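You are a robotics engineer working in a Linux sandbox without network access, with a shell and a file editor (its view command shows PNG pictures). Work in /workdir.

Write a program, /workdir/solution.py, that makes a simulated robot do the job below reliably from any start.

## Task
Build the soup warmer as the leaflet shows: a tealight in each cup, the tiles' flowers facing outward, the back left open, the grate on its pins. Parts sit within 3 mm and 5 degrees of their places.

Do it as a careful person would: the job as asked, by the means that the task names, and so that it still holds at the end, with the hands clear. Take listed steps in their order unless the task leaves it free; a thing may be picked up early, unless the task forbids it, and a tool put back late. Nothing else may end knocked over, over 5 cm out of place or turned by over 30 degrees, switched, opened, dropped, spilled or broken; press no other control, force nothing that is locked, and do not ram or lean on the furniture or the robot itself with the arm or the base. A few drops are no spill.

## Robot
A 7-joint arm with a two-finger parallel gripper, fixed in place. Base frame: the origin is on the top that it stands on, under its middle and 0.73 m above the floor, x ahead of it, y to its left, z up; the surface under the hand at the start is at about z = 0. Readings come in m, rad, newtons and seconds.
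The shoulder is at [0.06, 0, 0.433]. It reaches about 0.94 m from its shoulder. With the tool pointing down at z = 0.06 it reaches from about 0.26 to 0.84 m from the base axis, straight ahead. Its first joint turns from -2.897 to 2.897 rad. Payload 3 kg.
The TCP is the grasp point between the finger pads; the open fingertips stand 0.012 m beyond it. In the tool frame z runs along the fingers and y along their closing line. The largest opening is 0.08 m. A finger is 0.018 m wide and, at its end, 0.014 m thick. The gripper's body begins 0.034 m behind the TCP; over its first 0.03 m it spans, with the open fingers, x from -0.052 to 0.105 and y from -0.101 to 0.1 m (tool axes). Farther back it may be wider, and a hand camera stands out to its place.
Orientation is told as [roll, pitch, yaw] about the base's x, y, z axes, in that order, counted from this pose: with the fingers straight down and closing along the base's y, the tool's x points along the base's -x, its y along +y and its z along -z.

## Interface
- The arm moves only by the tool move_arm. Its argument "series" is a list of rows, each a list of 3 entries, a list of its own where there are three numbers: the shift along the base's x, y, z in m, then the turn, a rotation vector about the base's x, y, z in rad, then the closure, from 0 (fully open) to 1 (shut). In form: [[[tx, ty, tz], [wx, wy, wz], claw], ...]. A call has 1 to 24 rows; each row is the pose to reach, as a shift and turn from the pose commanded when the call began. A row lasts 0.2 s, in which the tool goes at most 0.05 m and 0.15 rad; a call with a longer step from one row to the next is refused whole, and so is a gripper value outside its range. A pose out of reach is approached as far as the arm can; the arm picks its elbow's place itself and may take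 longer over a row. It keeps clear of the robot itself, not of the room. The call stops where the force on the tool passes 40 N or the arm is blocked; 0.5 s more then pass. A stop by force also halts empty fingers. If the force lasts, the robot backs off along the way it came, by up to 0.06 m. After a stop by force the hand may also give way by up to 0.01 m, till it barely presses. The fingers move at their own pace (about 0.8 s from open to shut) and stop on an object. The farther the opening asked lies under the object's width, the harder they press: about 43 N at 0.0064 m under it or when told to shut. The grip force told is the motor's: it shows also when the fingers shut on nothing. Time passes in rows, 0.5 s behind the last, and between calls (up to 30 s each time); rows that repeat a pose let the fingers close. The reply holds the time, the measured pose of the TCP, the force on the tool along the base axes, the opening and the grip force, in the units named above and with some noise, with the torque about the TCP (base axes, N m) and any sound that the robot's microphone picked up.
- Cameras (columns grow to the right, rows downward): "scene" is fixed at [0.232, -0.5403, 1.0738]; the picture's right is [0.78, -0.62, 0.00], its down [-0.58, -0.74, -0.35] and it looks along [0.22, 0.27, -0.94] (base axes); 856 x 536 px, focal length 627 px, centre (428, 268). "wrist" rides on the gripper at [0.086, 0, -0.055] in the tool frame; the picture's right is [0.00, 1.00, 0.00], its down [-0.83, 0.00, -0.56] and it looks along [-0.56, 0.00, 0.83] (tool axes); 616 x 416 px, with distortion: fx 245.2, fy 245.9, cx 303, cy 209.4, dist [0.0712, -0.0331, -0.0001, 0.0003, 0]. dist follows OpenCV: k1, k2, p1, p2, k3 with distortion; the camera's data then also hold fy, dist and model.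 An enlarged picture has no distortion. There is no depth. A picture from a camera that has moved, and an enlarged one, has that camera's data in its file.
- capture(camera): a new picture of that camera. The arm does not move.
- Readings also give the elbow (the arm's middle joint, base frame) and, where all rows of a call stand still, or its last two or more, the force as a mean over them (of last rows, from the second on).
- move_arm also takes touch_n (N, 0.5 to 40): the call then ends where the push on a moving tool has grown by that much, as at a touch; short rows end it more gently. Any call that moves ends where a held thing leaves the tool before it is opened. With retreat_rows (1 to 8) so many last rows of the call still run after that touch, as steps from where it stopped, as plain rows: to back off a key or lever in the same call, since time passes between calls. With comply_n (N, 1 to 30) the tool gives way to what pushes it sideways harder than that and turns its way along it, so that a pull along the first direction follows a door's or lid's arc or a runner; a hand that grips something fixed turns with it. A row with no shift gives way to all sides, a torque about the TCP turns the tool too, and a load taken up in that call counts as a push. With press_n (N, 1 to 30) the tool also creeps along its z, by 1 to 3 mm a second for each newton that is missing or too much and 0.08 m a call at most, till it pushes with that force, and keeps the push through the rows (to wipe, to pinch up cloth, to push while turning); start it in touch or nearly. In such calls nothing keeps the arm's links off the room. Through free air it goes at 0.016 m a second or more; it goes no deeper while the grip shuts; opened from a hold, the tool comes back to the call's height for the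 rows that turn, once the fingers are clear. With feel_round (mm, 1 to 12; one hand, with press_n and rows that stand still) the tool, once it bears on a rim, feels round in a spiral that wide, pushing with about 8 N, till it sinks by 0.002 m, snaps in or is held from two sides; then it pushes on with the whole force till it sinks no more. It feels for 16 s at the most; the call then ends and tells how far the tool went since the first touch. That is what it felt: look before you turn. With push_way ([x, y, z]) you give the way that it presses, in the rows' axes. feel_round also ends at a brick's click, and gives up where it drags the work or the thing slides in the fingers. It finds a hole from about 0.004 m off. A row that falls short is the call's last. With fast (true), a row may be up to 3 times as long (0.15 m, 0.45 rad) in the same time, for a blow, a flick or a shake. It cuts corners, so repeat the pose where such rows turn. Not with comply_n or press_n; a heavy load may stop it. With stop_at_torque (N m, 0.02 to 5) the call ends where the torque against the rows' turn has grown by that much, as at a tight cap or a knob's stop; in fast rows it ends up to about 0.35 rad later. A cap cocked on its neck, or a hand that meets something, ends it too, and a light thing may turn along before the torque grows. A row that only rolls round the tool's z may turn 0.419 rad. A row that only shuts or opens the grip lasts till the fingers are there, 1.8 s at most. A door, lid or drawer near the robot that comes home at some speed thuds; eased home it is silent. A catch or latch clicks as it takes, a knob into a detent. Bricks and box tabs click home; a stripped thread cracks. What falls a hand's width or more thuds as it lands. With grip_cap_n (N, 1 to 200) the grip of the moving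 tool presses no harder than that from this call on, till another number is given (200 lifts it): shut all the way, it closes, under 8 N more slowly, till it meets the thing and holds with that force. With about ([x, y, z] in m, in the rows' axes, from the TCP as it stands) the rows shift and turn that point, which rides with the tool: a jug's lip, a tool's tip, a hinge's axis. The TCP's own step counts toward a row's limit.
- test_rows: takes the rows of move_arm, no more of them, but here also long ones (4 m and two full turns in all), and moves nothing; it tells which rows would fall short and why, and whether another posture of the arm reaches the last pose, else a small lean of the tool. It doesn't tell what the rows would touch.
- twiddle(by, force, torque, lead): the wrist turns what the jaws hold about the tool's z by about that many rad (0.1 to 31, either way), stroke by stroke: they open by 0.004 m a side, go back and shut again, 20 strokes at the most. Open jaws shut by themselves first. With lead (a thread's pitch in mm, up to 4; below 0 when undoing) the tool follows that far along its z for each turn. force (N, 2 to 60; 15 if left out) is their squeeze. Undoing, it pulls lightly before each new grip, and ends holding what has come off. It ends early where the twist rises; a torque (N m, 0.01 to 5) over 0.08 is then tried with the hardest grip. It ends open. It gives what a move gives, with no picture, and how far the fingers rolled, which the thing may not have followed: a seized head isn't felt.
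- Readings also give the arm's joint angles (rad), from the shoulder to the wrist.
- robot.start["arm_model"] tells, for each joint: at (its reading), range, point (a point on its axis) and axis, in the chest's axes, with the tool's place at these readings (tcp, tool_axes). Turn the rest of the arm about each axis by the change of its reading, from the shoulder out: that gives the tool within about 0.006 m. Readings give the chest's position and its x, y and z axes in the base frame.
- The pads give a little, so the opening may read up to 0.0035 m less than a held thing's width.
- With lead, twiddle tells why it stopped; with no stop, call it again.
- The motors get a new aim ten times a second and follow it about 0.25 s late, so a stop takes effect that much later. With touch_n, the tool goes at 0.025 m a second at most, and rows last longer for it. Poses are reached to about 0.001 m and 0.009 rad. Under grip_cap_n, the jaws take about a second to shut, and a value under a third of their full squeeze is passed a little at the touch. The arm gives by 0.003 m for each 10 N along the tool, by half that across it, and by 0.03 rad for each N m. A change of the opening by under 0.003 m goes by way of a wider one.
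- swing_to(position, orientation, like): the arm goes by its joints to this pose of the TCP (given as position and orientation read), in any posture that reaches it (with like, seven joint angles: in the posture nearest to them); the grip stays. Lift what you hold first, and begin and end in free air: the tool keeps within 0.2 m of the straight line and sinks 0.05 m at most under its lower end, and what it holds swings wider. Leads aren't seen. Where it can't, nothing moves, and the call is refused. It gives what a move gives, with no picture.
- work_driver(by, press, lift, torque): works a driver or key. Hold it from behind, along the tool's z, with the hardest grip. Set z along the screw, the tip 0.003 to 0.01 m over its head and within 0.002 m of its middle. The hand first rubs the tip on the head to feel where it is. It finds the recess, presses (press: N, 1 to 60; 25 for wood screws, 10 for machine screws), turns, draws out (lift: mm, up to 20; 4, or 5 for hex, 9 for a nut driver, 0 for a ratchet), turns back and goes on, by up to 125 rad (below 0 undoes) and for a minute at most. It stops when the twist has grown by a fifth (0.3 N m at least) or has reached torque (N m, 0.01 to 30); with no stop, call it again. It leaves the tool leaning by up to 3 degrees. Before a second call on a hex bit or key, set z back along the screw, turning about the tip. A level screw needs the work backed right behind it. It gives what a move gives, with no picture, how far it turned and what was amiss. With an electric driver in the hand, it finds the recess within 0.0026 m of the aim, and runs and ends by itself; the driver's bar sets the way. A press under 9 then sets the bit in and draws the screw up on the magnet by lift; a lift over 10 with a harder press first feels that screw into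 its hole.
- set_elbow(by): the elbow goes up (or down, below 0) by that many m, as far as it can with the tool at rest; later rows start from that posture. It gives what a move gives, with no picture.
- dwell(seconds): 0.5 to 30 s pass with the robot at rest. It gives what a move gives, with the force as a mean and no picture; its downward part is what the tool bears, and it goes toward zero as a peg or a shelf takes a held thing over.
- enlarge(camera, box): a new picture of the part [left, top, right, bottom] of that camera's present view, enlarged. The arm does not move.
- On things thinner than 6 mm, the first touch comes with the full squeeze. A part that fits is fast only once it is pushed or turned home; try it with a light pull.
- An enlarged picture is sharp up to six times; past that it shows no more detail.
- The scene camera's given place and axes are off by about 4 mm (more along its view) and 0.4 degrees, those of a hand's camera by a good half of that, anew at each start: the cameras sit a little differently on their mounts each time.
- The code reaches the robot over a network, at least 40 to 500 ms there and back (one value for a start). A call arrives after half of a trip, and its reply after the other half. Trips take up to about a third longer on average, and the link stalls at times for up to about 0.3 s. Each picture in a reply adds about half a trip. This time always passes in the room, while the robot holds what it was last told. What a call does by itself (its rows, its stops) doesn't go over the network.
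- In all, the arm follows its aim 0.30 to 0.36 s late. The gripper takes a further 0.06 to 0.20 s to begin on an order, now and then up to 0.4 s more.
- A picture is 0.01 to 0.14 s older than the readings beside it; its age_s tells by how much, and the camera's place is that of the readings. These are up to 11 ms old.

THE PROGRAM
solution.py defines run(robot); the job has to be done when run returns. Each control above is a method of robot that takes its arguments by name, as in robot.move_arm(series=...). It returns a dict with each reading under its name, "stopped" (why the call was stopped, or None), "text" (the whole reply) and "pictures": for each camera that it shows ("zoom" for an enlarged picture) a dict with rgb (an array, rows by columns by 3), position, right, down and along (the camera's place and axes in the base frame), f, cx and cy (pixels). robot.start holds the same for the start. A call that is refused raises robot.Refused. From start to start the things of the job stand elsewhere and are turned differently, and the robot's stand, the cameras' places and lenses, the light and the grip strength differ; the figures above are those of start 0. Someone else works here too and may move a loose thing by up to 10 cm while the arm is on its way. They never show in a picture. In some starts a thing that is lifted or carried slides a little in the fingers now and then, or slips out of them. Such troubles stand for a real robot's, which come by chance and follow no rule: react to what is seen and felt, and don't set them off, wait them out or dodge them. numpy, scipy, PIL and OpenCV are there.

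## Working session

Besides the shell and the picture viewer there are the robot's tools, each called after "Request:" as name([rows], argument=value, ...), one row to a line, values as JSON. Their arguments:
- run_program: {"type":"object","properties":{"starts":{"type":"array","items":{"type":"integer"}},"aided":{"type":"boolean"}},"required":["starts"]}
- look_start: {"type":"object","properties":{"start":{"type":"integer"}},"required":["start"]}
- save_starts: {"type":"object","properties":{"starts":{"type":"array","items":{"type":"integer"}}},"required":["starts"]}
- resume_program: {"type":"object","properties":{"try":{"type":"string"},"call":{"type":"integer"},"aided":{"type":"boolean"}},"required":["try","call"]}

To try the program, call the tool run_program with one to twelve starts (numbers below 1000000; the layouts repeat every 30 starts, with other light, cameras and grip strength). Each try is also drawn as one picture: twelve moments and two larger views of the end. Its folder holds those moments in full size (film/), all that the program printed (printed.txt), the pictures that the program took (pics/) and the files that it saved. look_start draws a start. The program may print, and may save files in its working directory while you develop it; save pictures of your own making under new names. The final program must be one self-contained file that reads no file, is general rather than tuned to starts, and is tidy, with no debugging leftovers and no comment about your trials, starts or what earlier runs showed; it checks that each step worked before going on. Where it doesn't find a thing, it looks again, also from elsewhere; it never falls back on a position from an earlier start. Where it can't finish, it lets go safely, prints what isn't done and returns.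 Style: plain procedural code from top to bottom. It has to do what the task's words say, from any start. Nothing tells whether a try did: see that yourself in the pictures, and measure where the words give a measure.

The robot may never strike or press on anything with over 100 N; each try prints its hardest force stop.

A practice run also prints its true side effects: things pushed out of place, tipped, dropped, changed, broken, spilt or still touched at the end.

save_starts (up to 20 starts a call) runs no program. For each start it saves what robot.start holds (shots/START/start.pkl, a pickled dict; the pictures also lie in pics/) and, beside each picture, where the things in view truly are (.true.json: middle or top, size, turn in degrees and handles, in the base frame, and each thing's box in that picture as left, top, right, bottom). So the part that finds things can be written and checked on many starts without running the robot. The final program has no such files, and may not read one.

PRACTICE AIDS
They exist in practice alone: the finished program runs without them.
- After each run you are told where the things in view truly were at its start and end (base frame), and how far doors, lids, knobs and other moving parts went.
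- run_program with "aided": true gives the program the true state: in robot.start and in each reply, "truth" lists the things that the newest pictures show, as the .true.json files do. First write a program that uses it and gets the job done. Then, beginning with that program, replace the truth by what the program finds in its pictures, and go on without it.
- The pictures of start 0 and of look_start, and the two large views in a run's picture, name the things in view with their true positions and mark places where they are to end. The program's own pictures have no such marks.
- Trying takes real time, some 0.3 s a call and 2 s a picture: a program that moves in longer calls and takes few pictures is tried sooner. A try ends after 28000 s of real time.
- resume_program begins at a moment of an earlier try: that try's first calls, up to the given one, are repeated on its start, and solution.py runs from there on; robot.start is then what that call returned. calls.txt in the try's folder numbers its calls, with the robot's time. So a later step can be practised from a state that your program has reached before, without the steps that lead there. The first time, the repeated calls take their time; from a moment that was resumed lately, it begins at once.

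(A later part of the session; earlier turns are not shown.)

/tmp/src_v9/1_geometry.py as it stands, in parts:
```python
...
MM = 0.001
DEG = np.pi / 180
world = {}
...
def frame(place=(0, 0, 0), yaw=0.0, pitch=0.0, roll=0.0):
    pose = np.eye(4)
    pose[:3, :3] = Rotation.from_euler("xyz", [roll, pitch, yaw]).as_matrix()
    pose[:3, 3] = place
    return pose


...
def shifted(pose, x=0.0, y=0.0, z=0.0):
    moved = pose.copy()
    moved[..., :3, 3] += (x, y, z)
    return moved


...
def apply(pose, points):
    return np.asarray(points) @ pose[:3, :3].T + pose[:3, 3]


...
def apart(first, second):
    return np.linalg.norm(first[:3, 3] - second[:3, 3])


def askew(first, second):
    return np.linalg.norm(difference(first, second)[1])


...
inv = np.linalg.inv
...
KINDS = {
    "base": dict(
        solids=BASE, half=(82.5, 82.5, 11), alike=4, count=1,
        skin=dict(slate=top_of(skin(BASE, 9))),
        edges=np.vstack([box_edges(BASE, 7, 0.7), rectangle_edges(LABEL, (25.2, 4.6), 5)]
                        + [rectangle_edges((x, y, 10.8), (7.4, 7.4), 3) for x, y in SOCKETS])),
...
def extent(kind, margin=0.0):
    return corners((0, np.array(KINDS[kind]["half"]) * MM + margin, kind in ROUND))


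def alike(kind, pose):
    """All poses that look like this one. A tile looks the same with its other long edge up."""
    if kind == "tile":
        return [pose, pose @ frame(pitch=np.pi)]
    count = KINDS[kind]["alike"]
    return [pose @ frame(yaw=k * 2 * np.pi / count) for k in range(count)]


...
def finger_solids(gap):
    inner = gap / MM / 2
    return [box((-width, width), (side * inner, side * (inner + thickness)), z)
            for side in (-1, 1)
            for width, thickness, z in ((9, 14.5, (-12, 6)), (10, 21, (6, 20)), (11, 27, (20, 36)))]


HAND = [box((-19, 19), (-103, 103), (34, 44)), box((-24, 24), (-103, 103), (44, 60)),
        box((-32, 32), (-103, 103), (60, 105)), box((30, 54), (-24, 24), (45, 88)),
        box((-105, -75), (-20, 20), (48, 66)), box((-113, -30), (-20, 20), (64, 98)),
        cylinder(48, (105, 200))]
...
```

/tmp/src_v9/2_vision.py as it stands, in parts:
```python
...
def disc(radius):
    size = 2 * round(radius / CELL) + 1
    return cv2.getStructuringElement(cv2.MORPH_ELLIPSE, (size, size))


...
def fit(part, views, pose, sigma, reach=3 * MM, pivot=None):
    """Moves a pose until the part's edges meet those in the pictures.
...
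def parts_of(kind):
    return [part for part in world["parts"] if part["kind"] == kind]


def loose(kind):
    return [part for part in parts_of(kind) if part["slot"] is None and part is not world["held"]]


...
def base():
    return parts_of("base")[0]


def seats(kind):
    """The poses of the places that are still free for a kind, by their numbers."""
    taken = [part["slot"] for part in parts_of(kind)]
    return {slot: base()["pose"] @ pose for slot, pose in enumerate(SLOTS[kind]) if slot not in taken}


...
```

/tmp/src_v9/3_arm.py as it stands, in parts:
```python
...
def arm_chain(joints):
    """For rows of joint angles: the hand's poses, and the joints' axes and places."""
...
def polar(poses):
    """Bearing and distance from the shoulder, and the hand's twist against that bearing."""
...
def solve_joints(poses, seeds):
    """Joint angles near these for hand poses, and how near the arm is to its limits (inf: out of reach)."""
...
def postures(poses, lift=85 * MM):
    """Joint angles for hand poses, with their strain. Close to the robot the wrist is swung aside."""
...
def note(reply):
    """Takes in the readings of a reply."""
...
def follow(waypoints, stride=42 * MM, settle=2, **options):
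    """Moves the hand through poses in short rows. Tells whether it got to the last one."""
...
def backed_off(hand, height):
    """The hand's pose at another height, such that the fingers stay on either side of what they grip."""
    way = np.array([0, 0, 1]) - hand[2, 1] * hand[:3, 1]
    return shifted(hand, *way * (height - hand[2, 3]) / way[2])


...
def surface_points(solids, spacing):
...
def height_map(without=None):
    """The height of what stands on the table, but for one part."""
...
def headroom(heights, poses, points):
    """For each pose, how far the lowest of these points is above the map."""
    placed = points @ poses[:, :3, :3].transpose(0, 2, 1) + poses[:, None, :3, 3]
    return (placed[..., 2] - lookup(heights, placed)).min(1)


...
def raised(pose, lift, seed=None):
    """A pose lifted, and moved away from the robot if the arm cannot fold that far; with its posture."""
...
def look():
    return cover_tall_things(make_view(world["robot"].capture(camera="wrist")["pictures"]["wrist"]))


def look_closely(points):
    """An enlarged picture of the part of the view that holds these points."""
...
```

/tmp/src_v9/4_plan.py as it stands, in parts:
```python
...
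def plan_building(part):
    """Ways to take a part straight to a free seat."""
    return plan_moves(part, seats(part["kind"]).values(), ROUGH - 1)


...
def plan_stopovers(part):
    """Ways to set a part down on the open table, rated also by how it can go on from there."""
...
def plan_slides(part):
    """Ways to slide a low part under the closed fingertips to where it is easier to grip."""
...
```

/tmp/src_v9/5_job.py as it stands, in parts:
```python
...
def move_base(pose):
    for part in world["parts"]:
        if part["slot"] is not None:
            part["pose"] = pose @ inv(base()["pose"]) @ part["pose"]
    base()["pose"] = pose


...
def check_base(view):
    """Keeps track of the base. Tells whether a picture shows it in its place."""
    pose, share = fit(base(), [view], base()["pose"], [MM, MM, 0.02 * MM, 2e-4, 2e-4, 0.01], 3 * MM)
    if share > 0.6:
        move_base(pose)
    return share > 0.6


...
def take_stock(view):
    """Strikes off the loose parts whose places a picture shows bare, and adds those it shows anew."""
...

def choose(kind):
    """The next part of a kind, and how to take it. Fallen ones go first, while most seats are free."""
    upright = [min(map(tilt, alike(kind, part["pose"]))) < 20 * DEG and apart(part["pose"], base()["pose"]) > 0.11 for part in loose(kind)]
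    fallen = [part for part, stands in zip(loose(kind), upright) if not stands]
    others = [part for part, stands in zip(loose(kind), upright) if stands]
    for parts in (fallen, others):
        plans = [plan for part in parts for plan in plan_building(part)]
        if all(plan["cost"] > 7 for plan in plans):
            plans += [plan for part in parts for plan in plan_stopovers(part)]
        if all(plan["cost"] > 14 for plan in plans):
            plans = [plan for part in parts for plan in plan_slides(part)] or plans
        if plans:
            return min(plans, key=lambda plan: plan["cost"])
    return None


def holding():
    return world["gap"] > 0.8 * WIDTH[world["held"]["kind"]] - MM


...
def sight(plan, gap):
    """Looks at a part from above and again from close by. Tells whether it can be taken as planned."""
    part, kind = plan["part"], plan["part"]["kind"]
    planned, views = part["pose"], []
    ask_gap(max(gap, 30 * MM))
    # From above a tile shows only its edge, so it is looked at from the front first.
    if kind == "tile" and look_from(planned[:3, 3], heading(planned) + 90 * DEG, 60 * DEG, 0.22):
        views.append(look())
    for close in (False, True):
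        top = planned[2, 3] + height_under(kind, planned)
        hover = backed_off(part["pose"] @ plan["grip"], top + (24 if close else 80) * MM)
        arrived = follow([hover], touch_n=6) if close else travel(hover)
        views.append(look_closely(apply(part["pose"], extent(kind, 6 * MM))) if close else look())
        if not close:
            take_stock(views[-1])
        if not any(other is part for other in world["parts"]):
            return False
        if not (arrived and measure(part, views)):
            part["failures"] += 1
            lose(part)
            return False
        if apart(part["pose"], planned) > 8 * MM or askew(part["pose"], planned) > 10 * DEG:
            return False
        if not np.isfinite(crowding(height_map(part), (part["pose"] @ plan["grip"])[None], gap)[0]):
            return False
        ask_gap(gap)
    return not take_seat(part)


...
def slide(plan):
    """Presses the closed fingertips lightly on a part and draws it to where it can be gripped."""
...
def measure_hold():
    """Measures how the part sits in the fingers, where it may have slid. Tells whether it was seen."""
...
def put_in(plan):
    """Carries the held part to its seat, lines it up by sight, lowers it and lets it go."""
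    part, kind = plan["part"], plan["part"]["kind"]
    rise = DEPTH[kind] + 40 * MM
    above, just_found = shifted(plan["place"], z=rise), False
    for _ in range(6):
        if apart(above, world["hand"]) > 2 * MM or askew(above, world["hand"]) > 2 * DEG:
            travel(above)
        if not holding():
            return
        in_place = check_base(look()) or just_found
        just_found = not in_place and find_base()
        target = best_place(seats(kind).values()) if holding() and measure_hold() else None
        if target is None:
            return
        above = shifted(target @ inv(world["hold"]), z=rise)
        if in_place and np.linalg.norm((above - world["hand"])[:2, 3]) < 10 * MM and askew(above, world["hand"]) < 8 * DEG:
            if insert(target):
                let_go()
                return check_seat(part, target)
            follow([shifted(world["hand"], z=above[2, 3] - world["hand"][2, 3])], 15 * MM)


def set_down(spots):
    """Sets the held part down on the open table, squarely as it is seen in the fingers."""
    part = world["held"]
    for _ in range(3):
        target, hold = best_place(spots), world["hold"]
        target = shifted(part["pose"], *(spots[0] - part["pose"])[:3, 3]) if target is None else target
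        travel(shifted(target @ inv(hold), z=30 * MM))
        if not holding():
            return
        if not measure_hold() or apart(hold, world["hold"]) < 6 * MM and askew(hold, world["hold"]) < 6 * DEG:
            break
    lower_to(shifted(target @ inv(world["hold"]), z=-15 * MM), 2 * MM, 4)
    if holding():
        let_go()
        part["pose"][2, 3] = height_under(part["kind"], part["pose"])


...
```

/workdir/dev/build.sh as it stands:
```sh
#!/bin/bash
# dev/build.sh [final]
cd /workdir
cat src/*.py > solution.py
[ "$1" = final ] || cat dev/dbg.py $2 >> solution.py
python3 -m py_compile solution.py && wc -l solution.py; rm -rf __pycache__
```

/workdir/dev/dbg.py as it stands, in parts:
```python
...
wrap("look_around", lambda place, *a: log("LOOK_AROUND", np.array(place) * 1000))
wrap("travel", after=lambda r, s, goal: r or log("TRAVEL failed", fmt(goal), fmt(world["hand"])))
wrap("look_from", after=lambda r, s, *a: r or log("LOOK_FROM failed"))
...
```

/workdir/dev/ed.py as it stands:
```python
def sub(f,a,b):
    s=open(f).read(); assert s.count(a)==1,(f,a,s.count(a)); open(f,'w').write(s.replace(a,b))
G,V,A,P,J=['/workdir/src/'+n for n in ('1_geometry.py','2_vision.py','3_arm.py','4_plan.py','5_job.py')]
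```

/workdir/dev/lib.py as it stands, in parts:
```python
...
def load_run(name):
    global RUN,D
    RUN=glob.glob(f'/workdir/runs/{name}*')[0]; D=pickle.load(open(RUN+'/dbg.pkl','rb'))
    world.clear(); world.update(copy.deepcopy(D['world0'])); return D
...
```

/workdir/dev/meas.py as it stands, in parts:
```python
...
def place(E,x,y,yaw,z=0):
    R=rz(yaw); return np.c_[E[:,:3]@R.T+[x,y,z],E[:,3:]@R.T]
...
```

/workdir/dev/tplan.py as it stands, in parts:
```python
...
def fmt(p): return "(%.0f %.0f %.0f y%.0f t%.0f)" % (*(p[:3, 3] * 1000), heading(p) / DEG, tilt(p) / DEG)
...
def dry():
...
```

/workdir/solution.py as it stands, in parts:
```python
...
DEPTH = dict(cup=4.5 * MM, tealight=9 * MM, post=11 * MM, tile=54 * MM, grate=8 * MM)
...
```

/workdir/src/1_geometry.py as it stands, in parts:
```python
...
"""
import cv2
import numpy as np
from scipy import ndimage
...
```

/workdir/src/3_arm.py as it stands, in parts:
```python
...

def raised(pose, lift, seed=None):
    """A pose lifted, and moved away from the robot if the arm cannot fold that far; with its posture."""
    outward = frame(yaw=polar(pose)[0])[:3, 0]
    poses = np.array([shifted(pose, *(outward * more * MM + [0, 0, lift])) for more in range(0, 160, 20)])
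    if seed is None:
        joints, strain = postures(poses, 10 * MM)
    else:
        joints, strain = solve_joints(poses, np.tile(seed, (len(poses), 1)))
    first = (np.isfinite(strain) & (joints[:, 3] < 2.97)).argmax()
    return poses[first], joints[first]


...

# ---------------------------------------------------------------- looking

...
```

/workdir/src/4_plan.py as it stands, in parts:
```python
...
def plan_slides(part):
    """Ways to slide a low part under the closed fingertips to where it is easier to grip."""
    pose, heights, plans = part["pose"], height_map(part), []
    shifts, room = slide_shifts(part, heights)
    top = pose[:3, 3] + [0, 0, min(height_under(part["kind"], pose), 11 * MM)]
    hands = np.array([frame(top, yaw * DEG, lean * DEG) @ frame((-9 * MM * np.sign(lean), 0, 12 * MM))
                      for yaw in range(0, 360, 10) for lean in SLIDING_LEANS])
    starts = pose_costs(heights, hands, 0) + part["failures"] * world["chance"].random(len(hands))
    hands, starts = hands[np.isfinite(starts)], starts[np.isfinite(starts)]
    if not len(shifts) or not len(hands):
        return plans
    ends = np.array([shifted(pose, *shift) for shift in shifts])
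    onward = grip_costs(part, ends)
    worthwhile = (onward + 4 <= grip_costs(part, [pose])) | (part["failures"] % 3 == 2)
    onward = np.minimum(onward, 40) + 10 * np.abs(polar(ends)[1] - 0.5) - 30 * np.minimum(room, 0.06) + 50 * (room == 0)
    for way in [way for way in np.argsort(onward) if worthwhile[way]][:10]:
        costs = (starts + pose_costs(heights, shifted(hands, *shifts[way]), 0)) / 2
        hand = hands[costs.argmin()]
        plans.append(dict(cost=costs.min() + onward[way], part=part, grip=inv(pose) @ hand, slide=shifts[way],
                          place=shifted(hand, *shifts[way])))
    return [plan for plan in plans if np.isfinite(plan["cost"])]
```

```bash
cd /workdir && python - <<'E'
exec(open('/workdir/dev/ed.py').read())
s=open(A).read()
a=s.index('def raised('); b=s.index('# ---------------------------------------------------------------- looking')
new='''def raised(pose, lift, posture, give=0.14):
    """A pose lifted, and moved away from the robot if the arm cannot fold that far; with its posture."""
    outward = frame(yaw=polar(pose)[0])[:3, 0]
    poses = np.array([shifted(pose, *(outward * more + [0, 0, lift])) for more in np.linspace(0, give, 8)])
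    joints, strain = solve_joints(poses, np.tile(posture, (len(poses), 1)))
    first = (np.isfinite(strain) & (joints[:, 3] < 2.97)).argmax()
    return poses[first], joints[first]


def way_up(pose, lift, posture):
    """The first steps of a lift, as straight as the arm can make them."""
    return [raised(pose, z, posture, 1.5 * z)[0] for z in np.array([3, 12, 40, 70]) * MM if z < lift]


def route(start, goal, posture):
    """How high over start and goal the arm swings clear of everything, and its postures on the way."""
    load, points = world["held"], surface_points(finger_solids(0.08) + HAND, 20 * MM)
    if load:
        carried = surface_points(KINDS[load["kind"]]["solids"], 20 * MM)
        points = np.vstack([points, apply(world["hold"], carried)])
    heights = np.maximum(cv2.dilate(height_map(load), disc(24 * MM)), 80 * MM) + (22 if load else 12) * MM
    lifts, more = np.maximum(-headroom(heights, np.array([start, goal]), points), 0), 0
    for _ in range(8):
        lifts += more
        first, last = raised(start, lifts[0], world["joints"])[1], raised(goal, lifts[1], posture)[1]
        joints = np.linspace(first, last, 33)
        lack = np.maximum(-headroom(heights, arm_chain(joints)[0], points), 0)
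        if lack.max() < 3 * MM:
            break
        more = np.minimum([lack[:23].max(), lack[-23:].max()], 0.08)
    return lifts, joints


def swing(joints):
    """Takes the arm through a row of postures. Tells whether the hand got to the end.

    A swing that bows or sags much, or that the robot refuses, is made in two halves.
    """
    path, half = arm_chain(joints)[0], len(joints) // 2
    bow = path[:, :3, 3] - np.linspace(path[0, :3, 3], path[-1, :3, 3], len(path))
    sag = path[[0, -1], 2, 3].min() - path[:, 2, 3].min()
    if np.linalg.norm(bow, axis=1).max() < 0.16 and sag < 45 * MM:
        orientation = Rotation.from_matrix(path[-1, :3, :3]).as_euler("xyz")
        with suppress(world["robot"].Refused):
            note(world["robot"].swing_to(position=path[-1, :3, 3].tolist(), orientation=orientation.tolist(),
                                         like=joints[-1].tolist()))
            return apart(world["hand"], path[-1]) < 5 * MM and askew(world["hand"], path[-1]) < 2 * DEG
    return follow(path[-1:]) if half < 2 else swing(joints[:half + 1]) and swing(joints[half:])


def travel(goal, then=None):
    """Goes up, across and down to a pose, in a posture that suits the next. Tells whether it is there."""
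    start = world["hand"]
    posture = (postures(goal[None], 10 * MM) if then is None else postures(then[None]))[0][0]
    lifts, joints = route(start, goal, posture)
    first, last = arm_chain(joints[[0, -1]])[0]
    if lifts[0] > 4 * MM:
        follow(way_up(start, lifts[0], world["joints"]) + [first], settle=0)
    if not (swing(joints) or follow([last])):
        return False
    if apart(last, goal) < 4 * MM and askew(last, goal) < DEG:
        return True
    return follow(way_up(goal, lifts[1], posture)[:1:-1] + [goal])


'''
open(A,'w').write(s[:a]+new+s[b:])
sub(G,'import cv2\n','from contextlib import suppress\n\nimport cv2\n')
sub(J,'''    """Keeps track of the base. Tells whether a picture shows it in its place."""
    pose, share = fit(base(), [view], base()["pose"], [MM, MM, 0.02 * MM, 2e-4, 2e-4, 0.01], 3 * MM)
    if share > 0.6:
        move_base(pose)
    return share > 0.6
''','''    """Keeps track of the base. Tells whether a picture shows it in its place, or else both tealights."""
    sigma = [MM, MM, 0.02 * MM, 2e-4, 2e-4, 0.01]
    pose, share = fit(base(), [view], base()["pose"], sigma)
    if share > 0.6:
        move_base(pose)
    return share > 0.6 or not seats("tealight") and all(
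        fit(part, [view], part["pose"], sigma, 2 * MM)[1] > 0.5 for part in parts_of("tealight"))
''')
s=open(J).read()
a=s.index('def choose('); b=s.index('def holding(')
new='''def ways_to_take(parts):
    """Plans for these parts: straight to a seat if that is easy, else by a stopover, else by a slide."""
    plans = [plan for part in parts for plan in plan_building(part)]
    if all(plan["cost"] > 7 for plan in plans):
        plans += [plan for part in parts for plan in plan_stopovers(part)]
    if all(plan["cost"] > 14 for plan in plans):
        plans = [plan for part in parts for plan in plan_slides(part)] or plans
    return plans


def fallen(part):
    """Tells whether a loose part lies on its side, or on the base."""
    lean = min(map(tilt, alike(part["kind"], part["pose"])))
    return lean > 20 * DEG or apart(part["pose"], base()["pose"]) < 0.11


def choose(kind):
    """The next part of a kind, and how to take it. Fallen ones go first, unless they are hard to get at."""
    plans = ways_to_take([part for part in loose(kind) if fallen(part)])
    if all(plan["cost"] > 20 for plan in plans):
        others = ways_to_take([part for part in loose(kind) if not fallen(part)])
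        plans += [dict(plan, cost=plan["cost"] + 20) for plan in others]
    return min(plans, key=lambda plan: plan["cost"], default=None)


'''
open(J,'w').write(s[:a]+new+s[b:])
sub(J,'''        hover = backed_off(part["pose"] @ plan["grip"], top + (24 if close else 80) * MM)
        arrived = follow([hover], touch_n=6) if close else travel(hover)
        views.append(look_closely(apply(part["pose"], extent(kind, 6 * MM))) if close else look())
        if not close:
            take_stock(views[-1])
''','''        hover = backed_off(part["pose"] @ plan["grip"], top + (24 if close else 80) * MM)
        if close:
            arrived = follow([hover], touch_n=6)
            views.append(look_closely(apply(part["pose"], extent(kind, 6 * MM))))
        else:
            arrived = travel(hover, planned @ plan["grip"]) or apart(world["hand"], hover) < 50 * MM
            views.append(look())
            take_stock(views[-1])
''')
sub(J,'''            travel(above)
''','''            travel(above, shifted(above, z=-rise))
''')
sub(J,'''        travel(shifted(target @ inv(hold), z=30 * MM))
        if not holding():
            return
        if not measure_hold() or apart(hold, world["hold"]) < 6 * MM and askew(hold, world["hold"]) < 6 * DEG:
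            break
''','''        arrived = travel(shifted(target @ inv(hold), z=30 * MM), target @ inv(hold))
        if not holding():
            return
        measure_hold()
        if arrived and apart(hold, world["hold"]) < 6 * MM and askew(hold, world["hold"]) < 6 * DEG:
            break
''')
sub(P,'part["failures"] * world["chance"].random(len(hands))','part["failures"] * (2 + world["chance"].random(len(hands)))')
E
sed -i 's/wrap("travel", after=lambda r, s, goal:/wrap("travel", after=lambda r, s, goal, *a:/' dev/dbg.py; cat dev/tplan.py dev/t13.py; grep -n 'raised\|route' dev/*.py | cut -c1-100
```

```text
exec(open('/workdir/dev/lib.py').read())
def fmt(p): return "(%.0f %.0f %.0f y%.0f t%.0f)" % (*(p[:3, 3] * 1000), heading(p) / DEG, tilt(p) / DEG)
in_reach=lambda w:True
ONLY=os.environ.get('ONLY')
def dry():
    o=[]; world['chance']=np.random.default_rng(0)
    for _ in range(20):
        kind = next((kind for kind in SLOTS if seats(kind) and loose(kind) and (not ONLY or kind in ONLY)), None)
        if kind is None: break
        t0=time.time(); plan=choose(kind)
        if plan is None: o.append('%s NONE %s'%(kind,[fmt(p['pose']) for p in loose(kind)])); [world['parts'].remove(p) for p in []]; world['parts']=[p for p in world['parts'] if p['kind']!=kind or p['slot'] is not None]; continue
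        part=plan['part']; pick=part['pose']@plan['grip']
        o.append('%s%.1f t%.0f/%.0f%s'%(kind[:2],plan['cost'],tilt(pick)/DEG,tilt(plan['place'])/DEG,' SPOT'*('spots' in plan)+(' SLIDE%s'%(plan['slide'][:2]*1000) if 'slide' in plan else '')))
        part['pose']=plan['place']@inv(plan['grip']); world['hand']=shifted(plan['place'],z=.07)
        if 'spots' not in plan and 'slide' not in plan: part['pose'][2,3]-=DROP[kind]; assert take_seat(part)
    return ' | '.join(o)
if __name__=='__main__':
    for n in sys.argv[1:]:
        world.clear(); world.update(pickle.load(open(f'/tmp/w{n}.pkl','rb'))); t0=time.time(); print(n,dry(),'%.0fs'%(time.time()-t0))
exec(open('/workdir/dev/tplan.py').read().split("if __name__")[0])
load_run(sys.argv[1]); D0=D; remap()
for n in sys.argv[2:]:
    S=[s for s in D0['states'] if s[0]=='choose' and s[1]==int(n)][0]
    world['parts']=S[4]; world['hand']=S[3]; t0=time.time(); r=choose(S[2])
    print(n, r and "cost %.1f f%d part %s hand %s -> %s %s" % (r["cost"], r['part']['failures'],fmt(r["part"]["pose"]), fmt(r["part"]["pose"] @ r["grip"]), fmt(r["place"]), "SPOT" * ("spots" in r) + "SLIDE" * ("slide" in r)),'%.0fs'%(time.time()-t0))
dev/drop.py:12:        (first, last), joints = route(world["hand"], shifted(plan["place"], z=DEPTH[k
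dev/t23.py:9:            h2=backed_off(h,z); j,s=postures(np.array([h,h2])); top,j2=raised(h2,0)
dev/t5.py:4:a=frame((.5,.1,.1),.7,.5,.1); b=frame((.4,-.2,.1),-.4,1.4,-.05); r=route(a,b); print(ask
```

```bash
cd /workdir && cat > dev/t26.py <<'E'
# dry plan from a recorded choose state: RUN call
exec(open('/workdir/dev/tplan.py').read().split("if __name__")[0])
load_run(sys.argv[1]); S=[s for s in D['states'] if s[0]=='choose' and s[1]==int(sys.argv[2])][0]
world['parts']=S[4]; world['hand']=S[3]
_choose=choose
def choose(kind):
    r=_choose(kind)
    if r:
        pick=r['part']['pose']@r['grip']; j,s=postures(np.array([pick,r['place']]))
        np.set_printoptions(precision=2)
        print("cost %.1f part %s hand %s -> %s" % (r["cost"],fmt(r["part"]["pose"]), fmt(pick), fmt(r["place"])),j[0],s)
    return r
print(dry())
E
python dev/t26.py 022_start190 108; cat dev/drop.py
```

```text
cost 20.0 part (601 -430 37 y81 t0) hand (601 -429 58 y-99 t0) -> (431 -175 69 y-47 t0) [-0.67  1.02 -0.    1.51 -0.    0.61  1.05] [0. 0.]
cost 20.2 part (782 -112 37 y73 t0) hand (781 -112 58 y73 t0) -> (336 -263 69 y43 t0) [-0.15  1.13 -0.    1.27 -0.    0.74 -1.43] [0.   0.04]
cost 21.3 part (310 20 45 y56 t0) hand (312 19 65 y-34 t26) -> (344 -82 68 y-47 t26) [-0.37  0.48  0.3   2.79  0.26  0.29  0.25] [0.43 0.06]
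cost 50.9 part (186 -30 10 y-129 t90) hand (190 -30 35 y-0 t52) -> (214 -36 35 y-0 t52) [-0.04  0.69 -0.06  2.72 -0.08  0.63 -0.02] [0.16 0.04]
cost 21.9 part (210 -36 10 y-129 t90) hand (211 -36 35 y-20 t40) -> (223 -80 35 y-20 t40) [-0.33  0.62  0.04  2.81  0.04  0.41  0.02] [0.49 0.23]
cost 10.3 part (222 -80 10 y-129 t90) hand (223 -79 35 y20 t40) -> (223 -124 35 y20 t40) [ 0.19  0.66 -0.3   2.8  -0.31  0.36 -0.13] [0.44 0.34]
cost 39.3 part (222 -125 10 y-129 t90) hand (222 -125 15 y141 t6) -> (536 -43 15 y85 t6) [-1.04  0.75  0.09  2.59 -2.41  0.13 -1.02] [2.74 0.  ]
cost 10.8 part (536 -42 10 y175 t90) hand (521 -41 19 y-5 t20) -> (545 -43 52 y-5 t70) [-0.09  0.86  0.    2.45 -0.   -0.52 -0.  ] [1.43 0.  ]
cost 23.2 part (536 -42 36 y175 t0) hand (538 -42 57 y-5 t19) -> (248 -170 68 y-47 t19) [-0.09  0.7   0.    2.13  0.    0.65 -0.  ] [0.   0.66]
cost 20.2 part (723 -232 34 y-46 t0) hand (723 -232 50 y-46 t0) -> (383 -219 63 y43 t0) [-0.33  1.07 -0.    1.43 -0.    0.65  0.46] [0.   0.01]
cost 20.5 part (757 -200 33 y-46 t0) hand (758 -201 51 y134 t12) -> (292 -217 65 y133 t12) [-0.33  1.27  0.05  0.98  0.05  1.08 -2.68] [0.   0.18]
cost 22.2 part (790 -168 33 y-46 t0) hand (789 -167 51 y134 t12) -> (295 -123 65 y43 t12) [-0.14  1.15 -0.1   1.33 -0.06  0.5  -2.46] [0.   1.94]
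cost 20.7 part (335 175 20 y137 t0) hand (336 177 28 y47 t12) -> (340 -171 89 y43 t12) [ 0.67  0.63 -0.07  2.64 -0.03  0.08 -0.18] [0.02 0.47]
po20.0 t0/0 | po20.2 t0/0 | po21.3 t26/26 | po50.9 t52/52 SLIDE[24.15 -6.47] | po21.9 t40/40 SLIDE[ 11.65 -43.47] | po10.3 t40/40 SLIDE[ -0. -45.] | po39.3 t6/6 SPOT | po10.8 t20/70 SPOT | po23.2 t19/19 | ti20.2 t0/0 | ti20.5 t12/12 | ti22.2 t12/12 | gr20.7 t12/12

# ---- practice only: open the fingers on the way, to get tumbled parts to recover
TODO = dict(DROPS)
for _k in SKIP: SLOTS[_k] = []
_put_in = put_in
def put_in(plan):
    kind = plan["part"]["kind"]
    if TODO.get(kind, 0) > 0 and plan["part"]["failures"] <= 1 and tilt(plan["part"]["pose"]) < 0.3 and not plan["part"].get("dropped") and len(seats(kind)) not in DBG.setdefault("did", {}).setdefault(kind, []):
        DBG["did"][kind].append(len(seats(kind)))
        TODO[kind] -= 1
        rng = np.random.default_rng(int(DBG["t"] * 100))
        (first, last), joints = route(world["hand"], shifted(plan["place"], z=DEPTH[kind] + 40 * MM))
        share = rng.uniform(-0.35, 0.6)
        follow([shifted(world["hand"], z=(first[2, 3] - world["hand"][2, 3]) * min(1, 1 + 1.5 * share))], settle=0)
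        if share > 0:
            k = int(share * 36); swing(arm_chain(joints[k:k + 1])[0][0], joints[k])
        ask_gap(world["gap"] + 5 * MM)
        way = frame(yaw=rng.uniform(0, 6.3))[:3, 0] * rng.uniform(0.01, 0.07)
        follow([shifted(world["hand"], *way * s) for s in (0.3, 0.7, 1)])
        ask_gap(0); follow([world["hand"]])
        log("DROPPED", kind, "%.2f" % share, fmt(world["hand"]))
        if not holding(): return
    return _put_in(plan)
```

```bash
cd /workdir && python - <<'E'
s=open('dev/drop.py').read()
s=s.replace('''(first, last), joints = route(world["hand"], shifted(plan["place"], z=DEPTH[kind] + 40 * MM))''','''lifts, joints = route(world["hand"], shifted(plan["place"], z=DEPTH[kind] + 40 * MM), postures(plan["place"][None])[0][0])''')
s=s.replace('''z=(first[2, 3] - world["hand"][2, 3]) * min''','''z=lifts[0] * min''')
s=s.replace('''k = int(share * 36); swing(arm_chain(joints[k:k + 1])[0][0], joints[k])''','''k = int(share * 32); swing(joints[:k + 2])''')
open('dev/drop.py','w').write(s)
E
dev/build.sh; python -m pyflakes solution.py 2>/dev/null | head
```

```text
1886 solution.py
```

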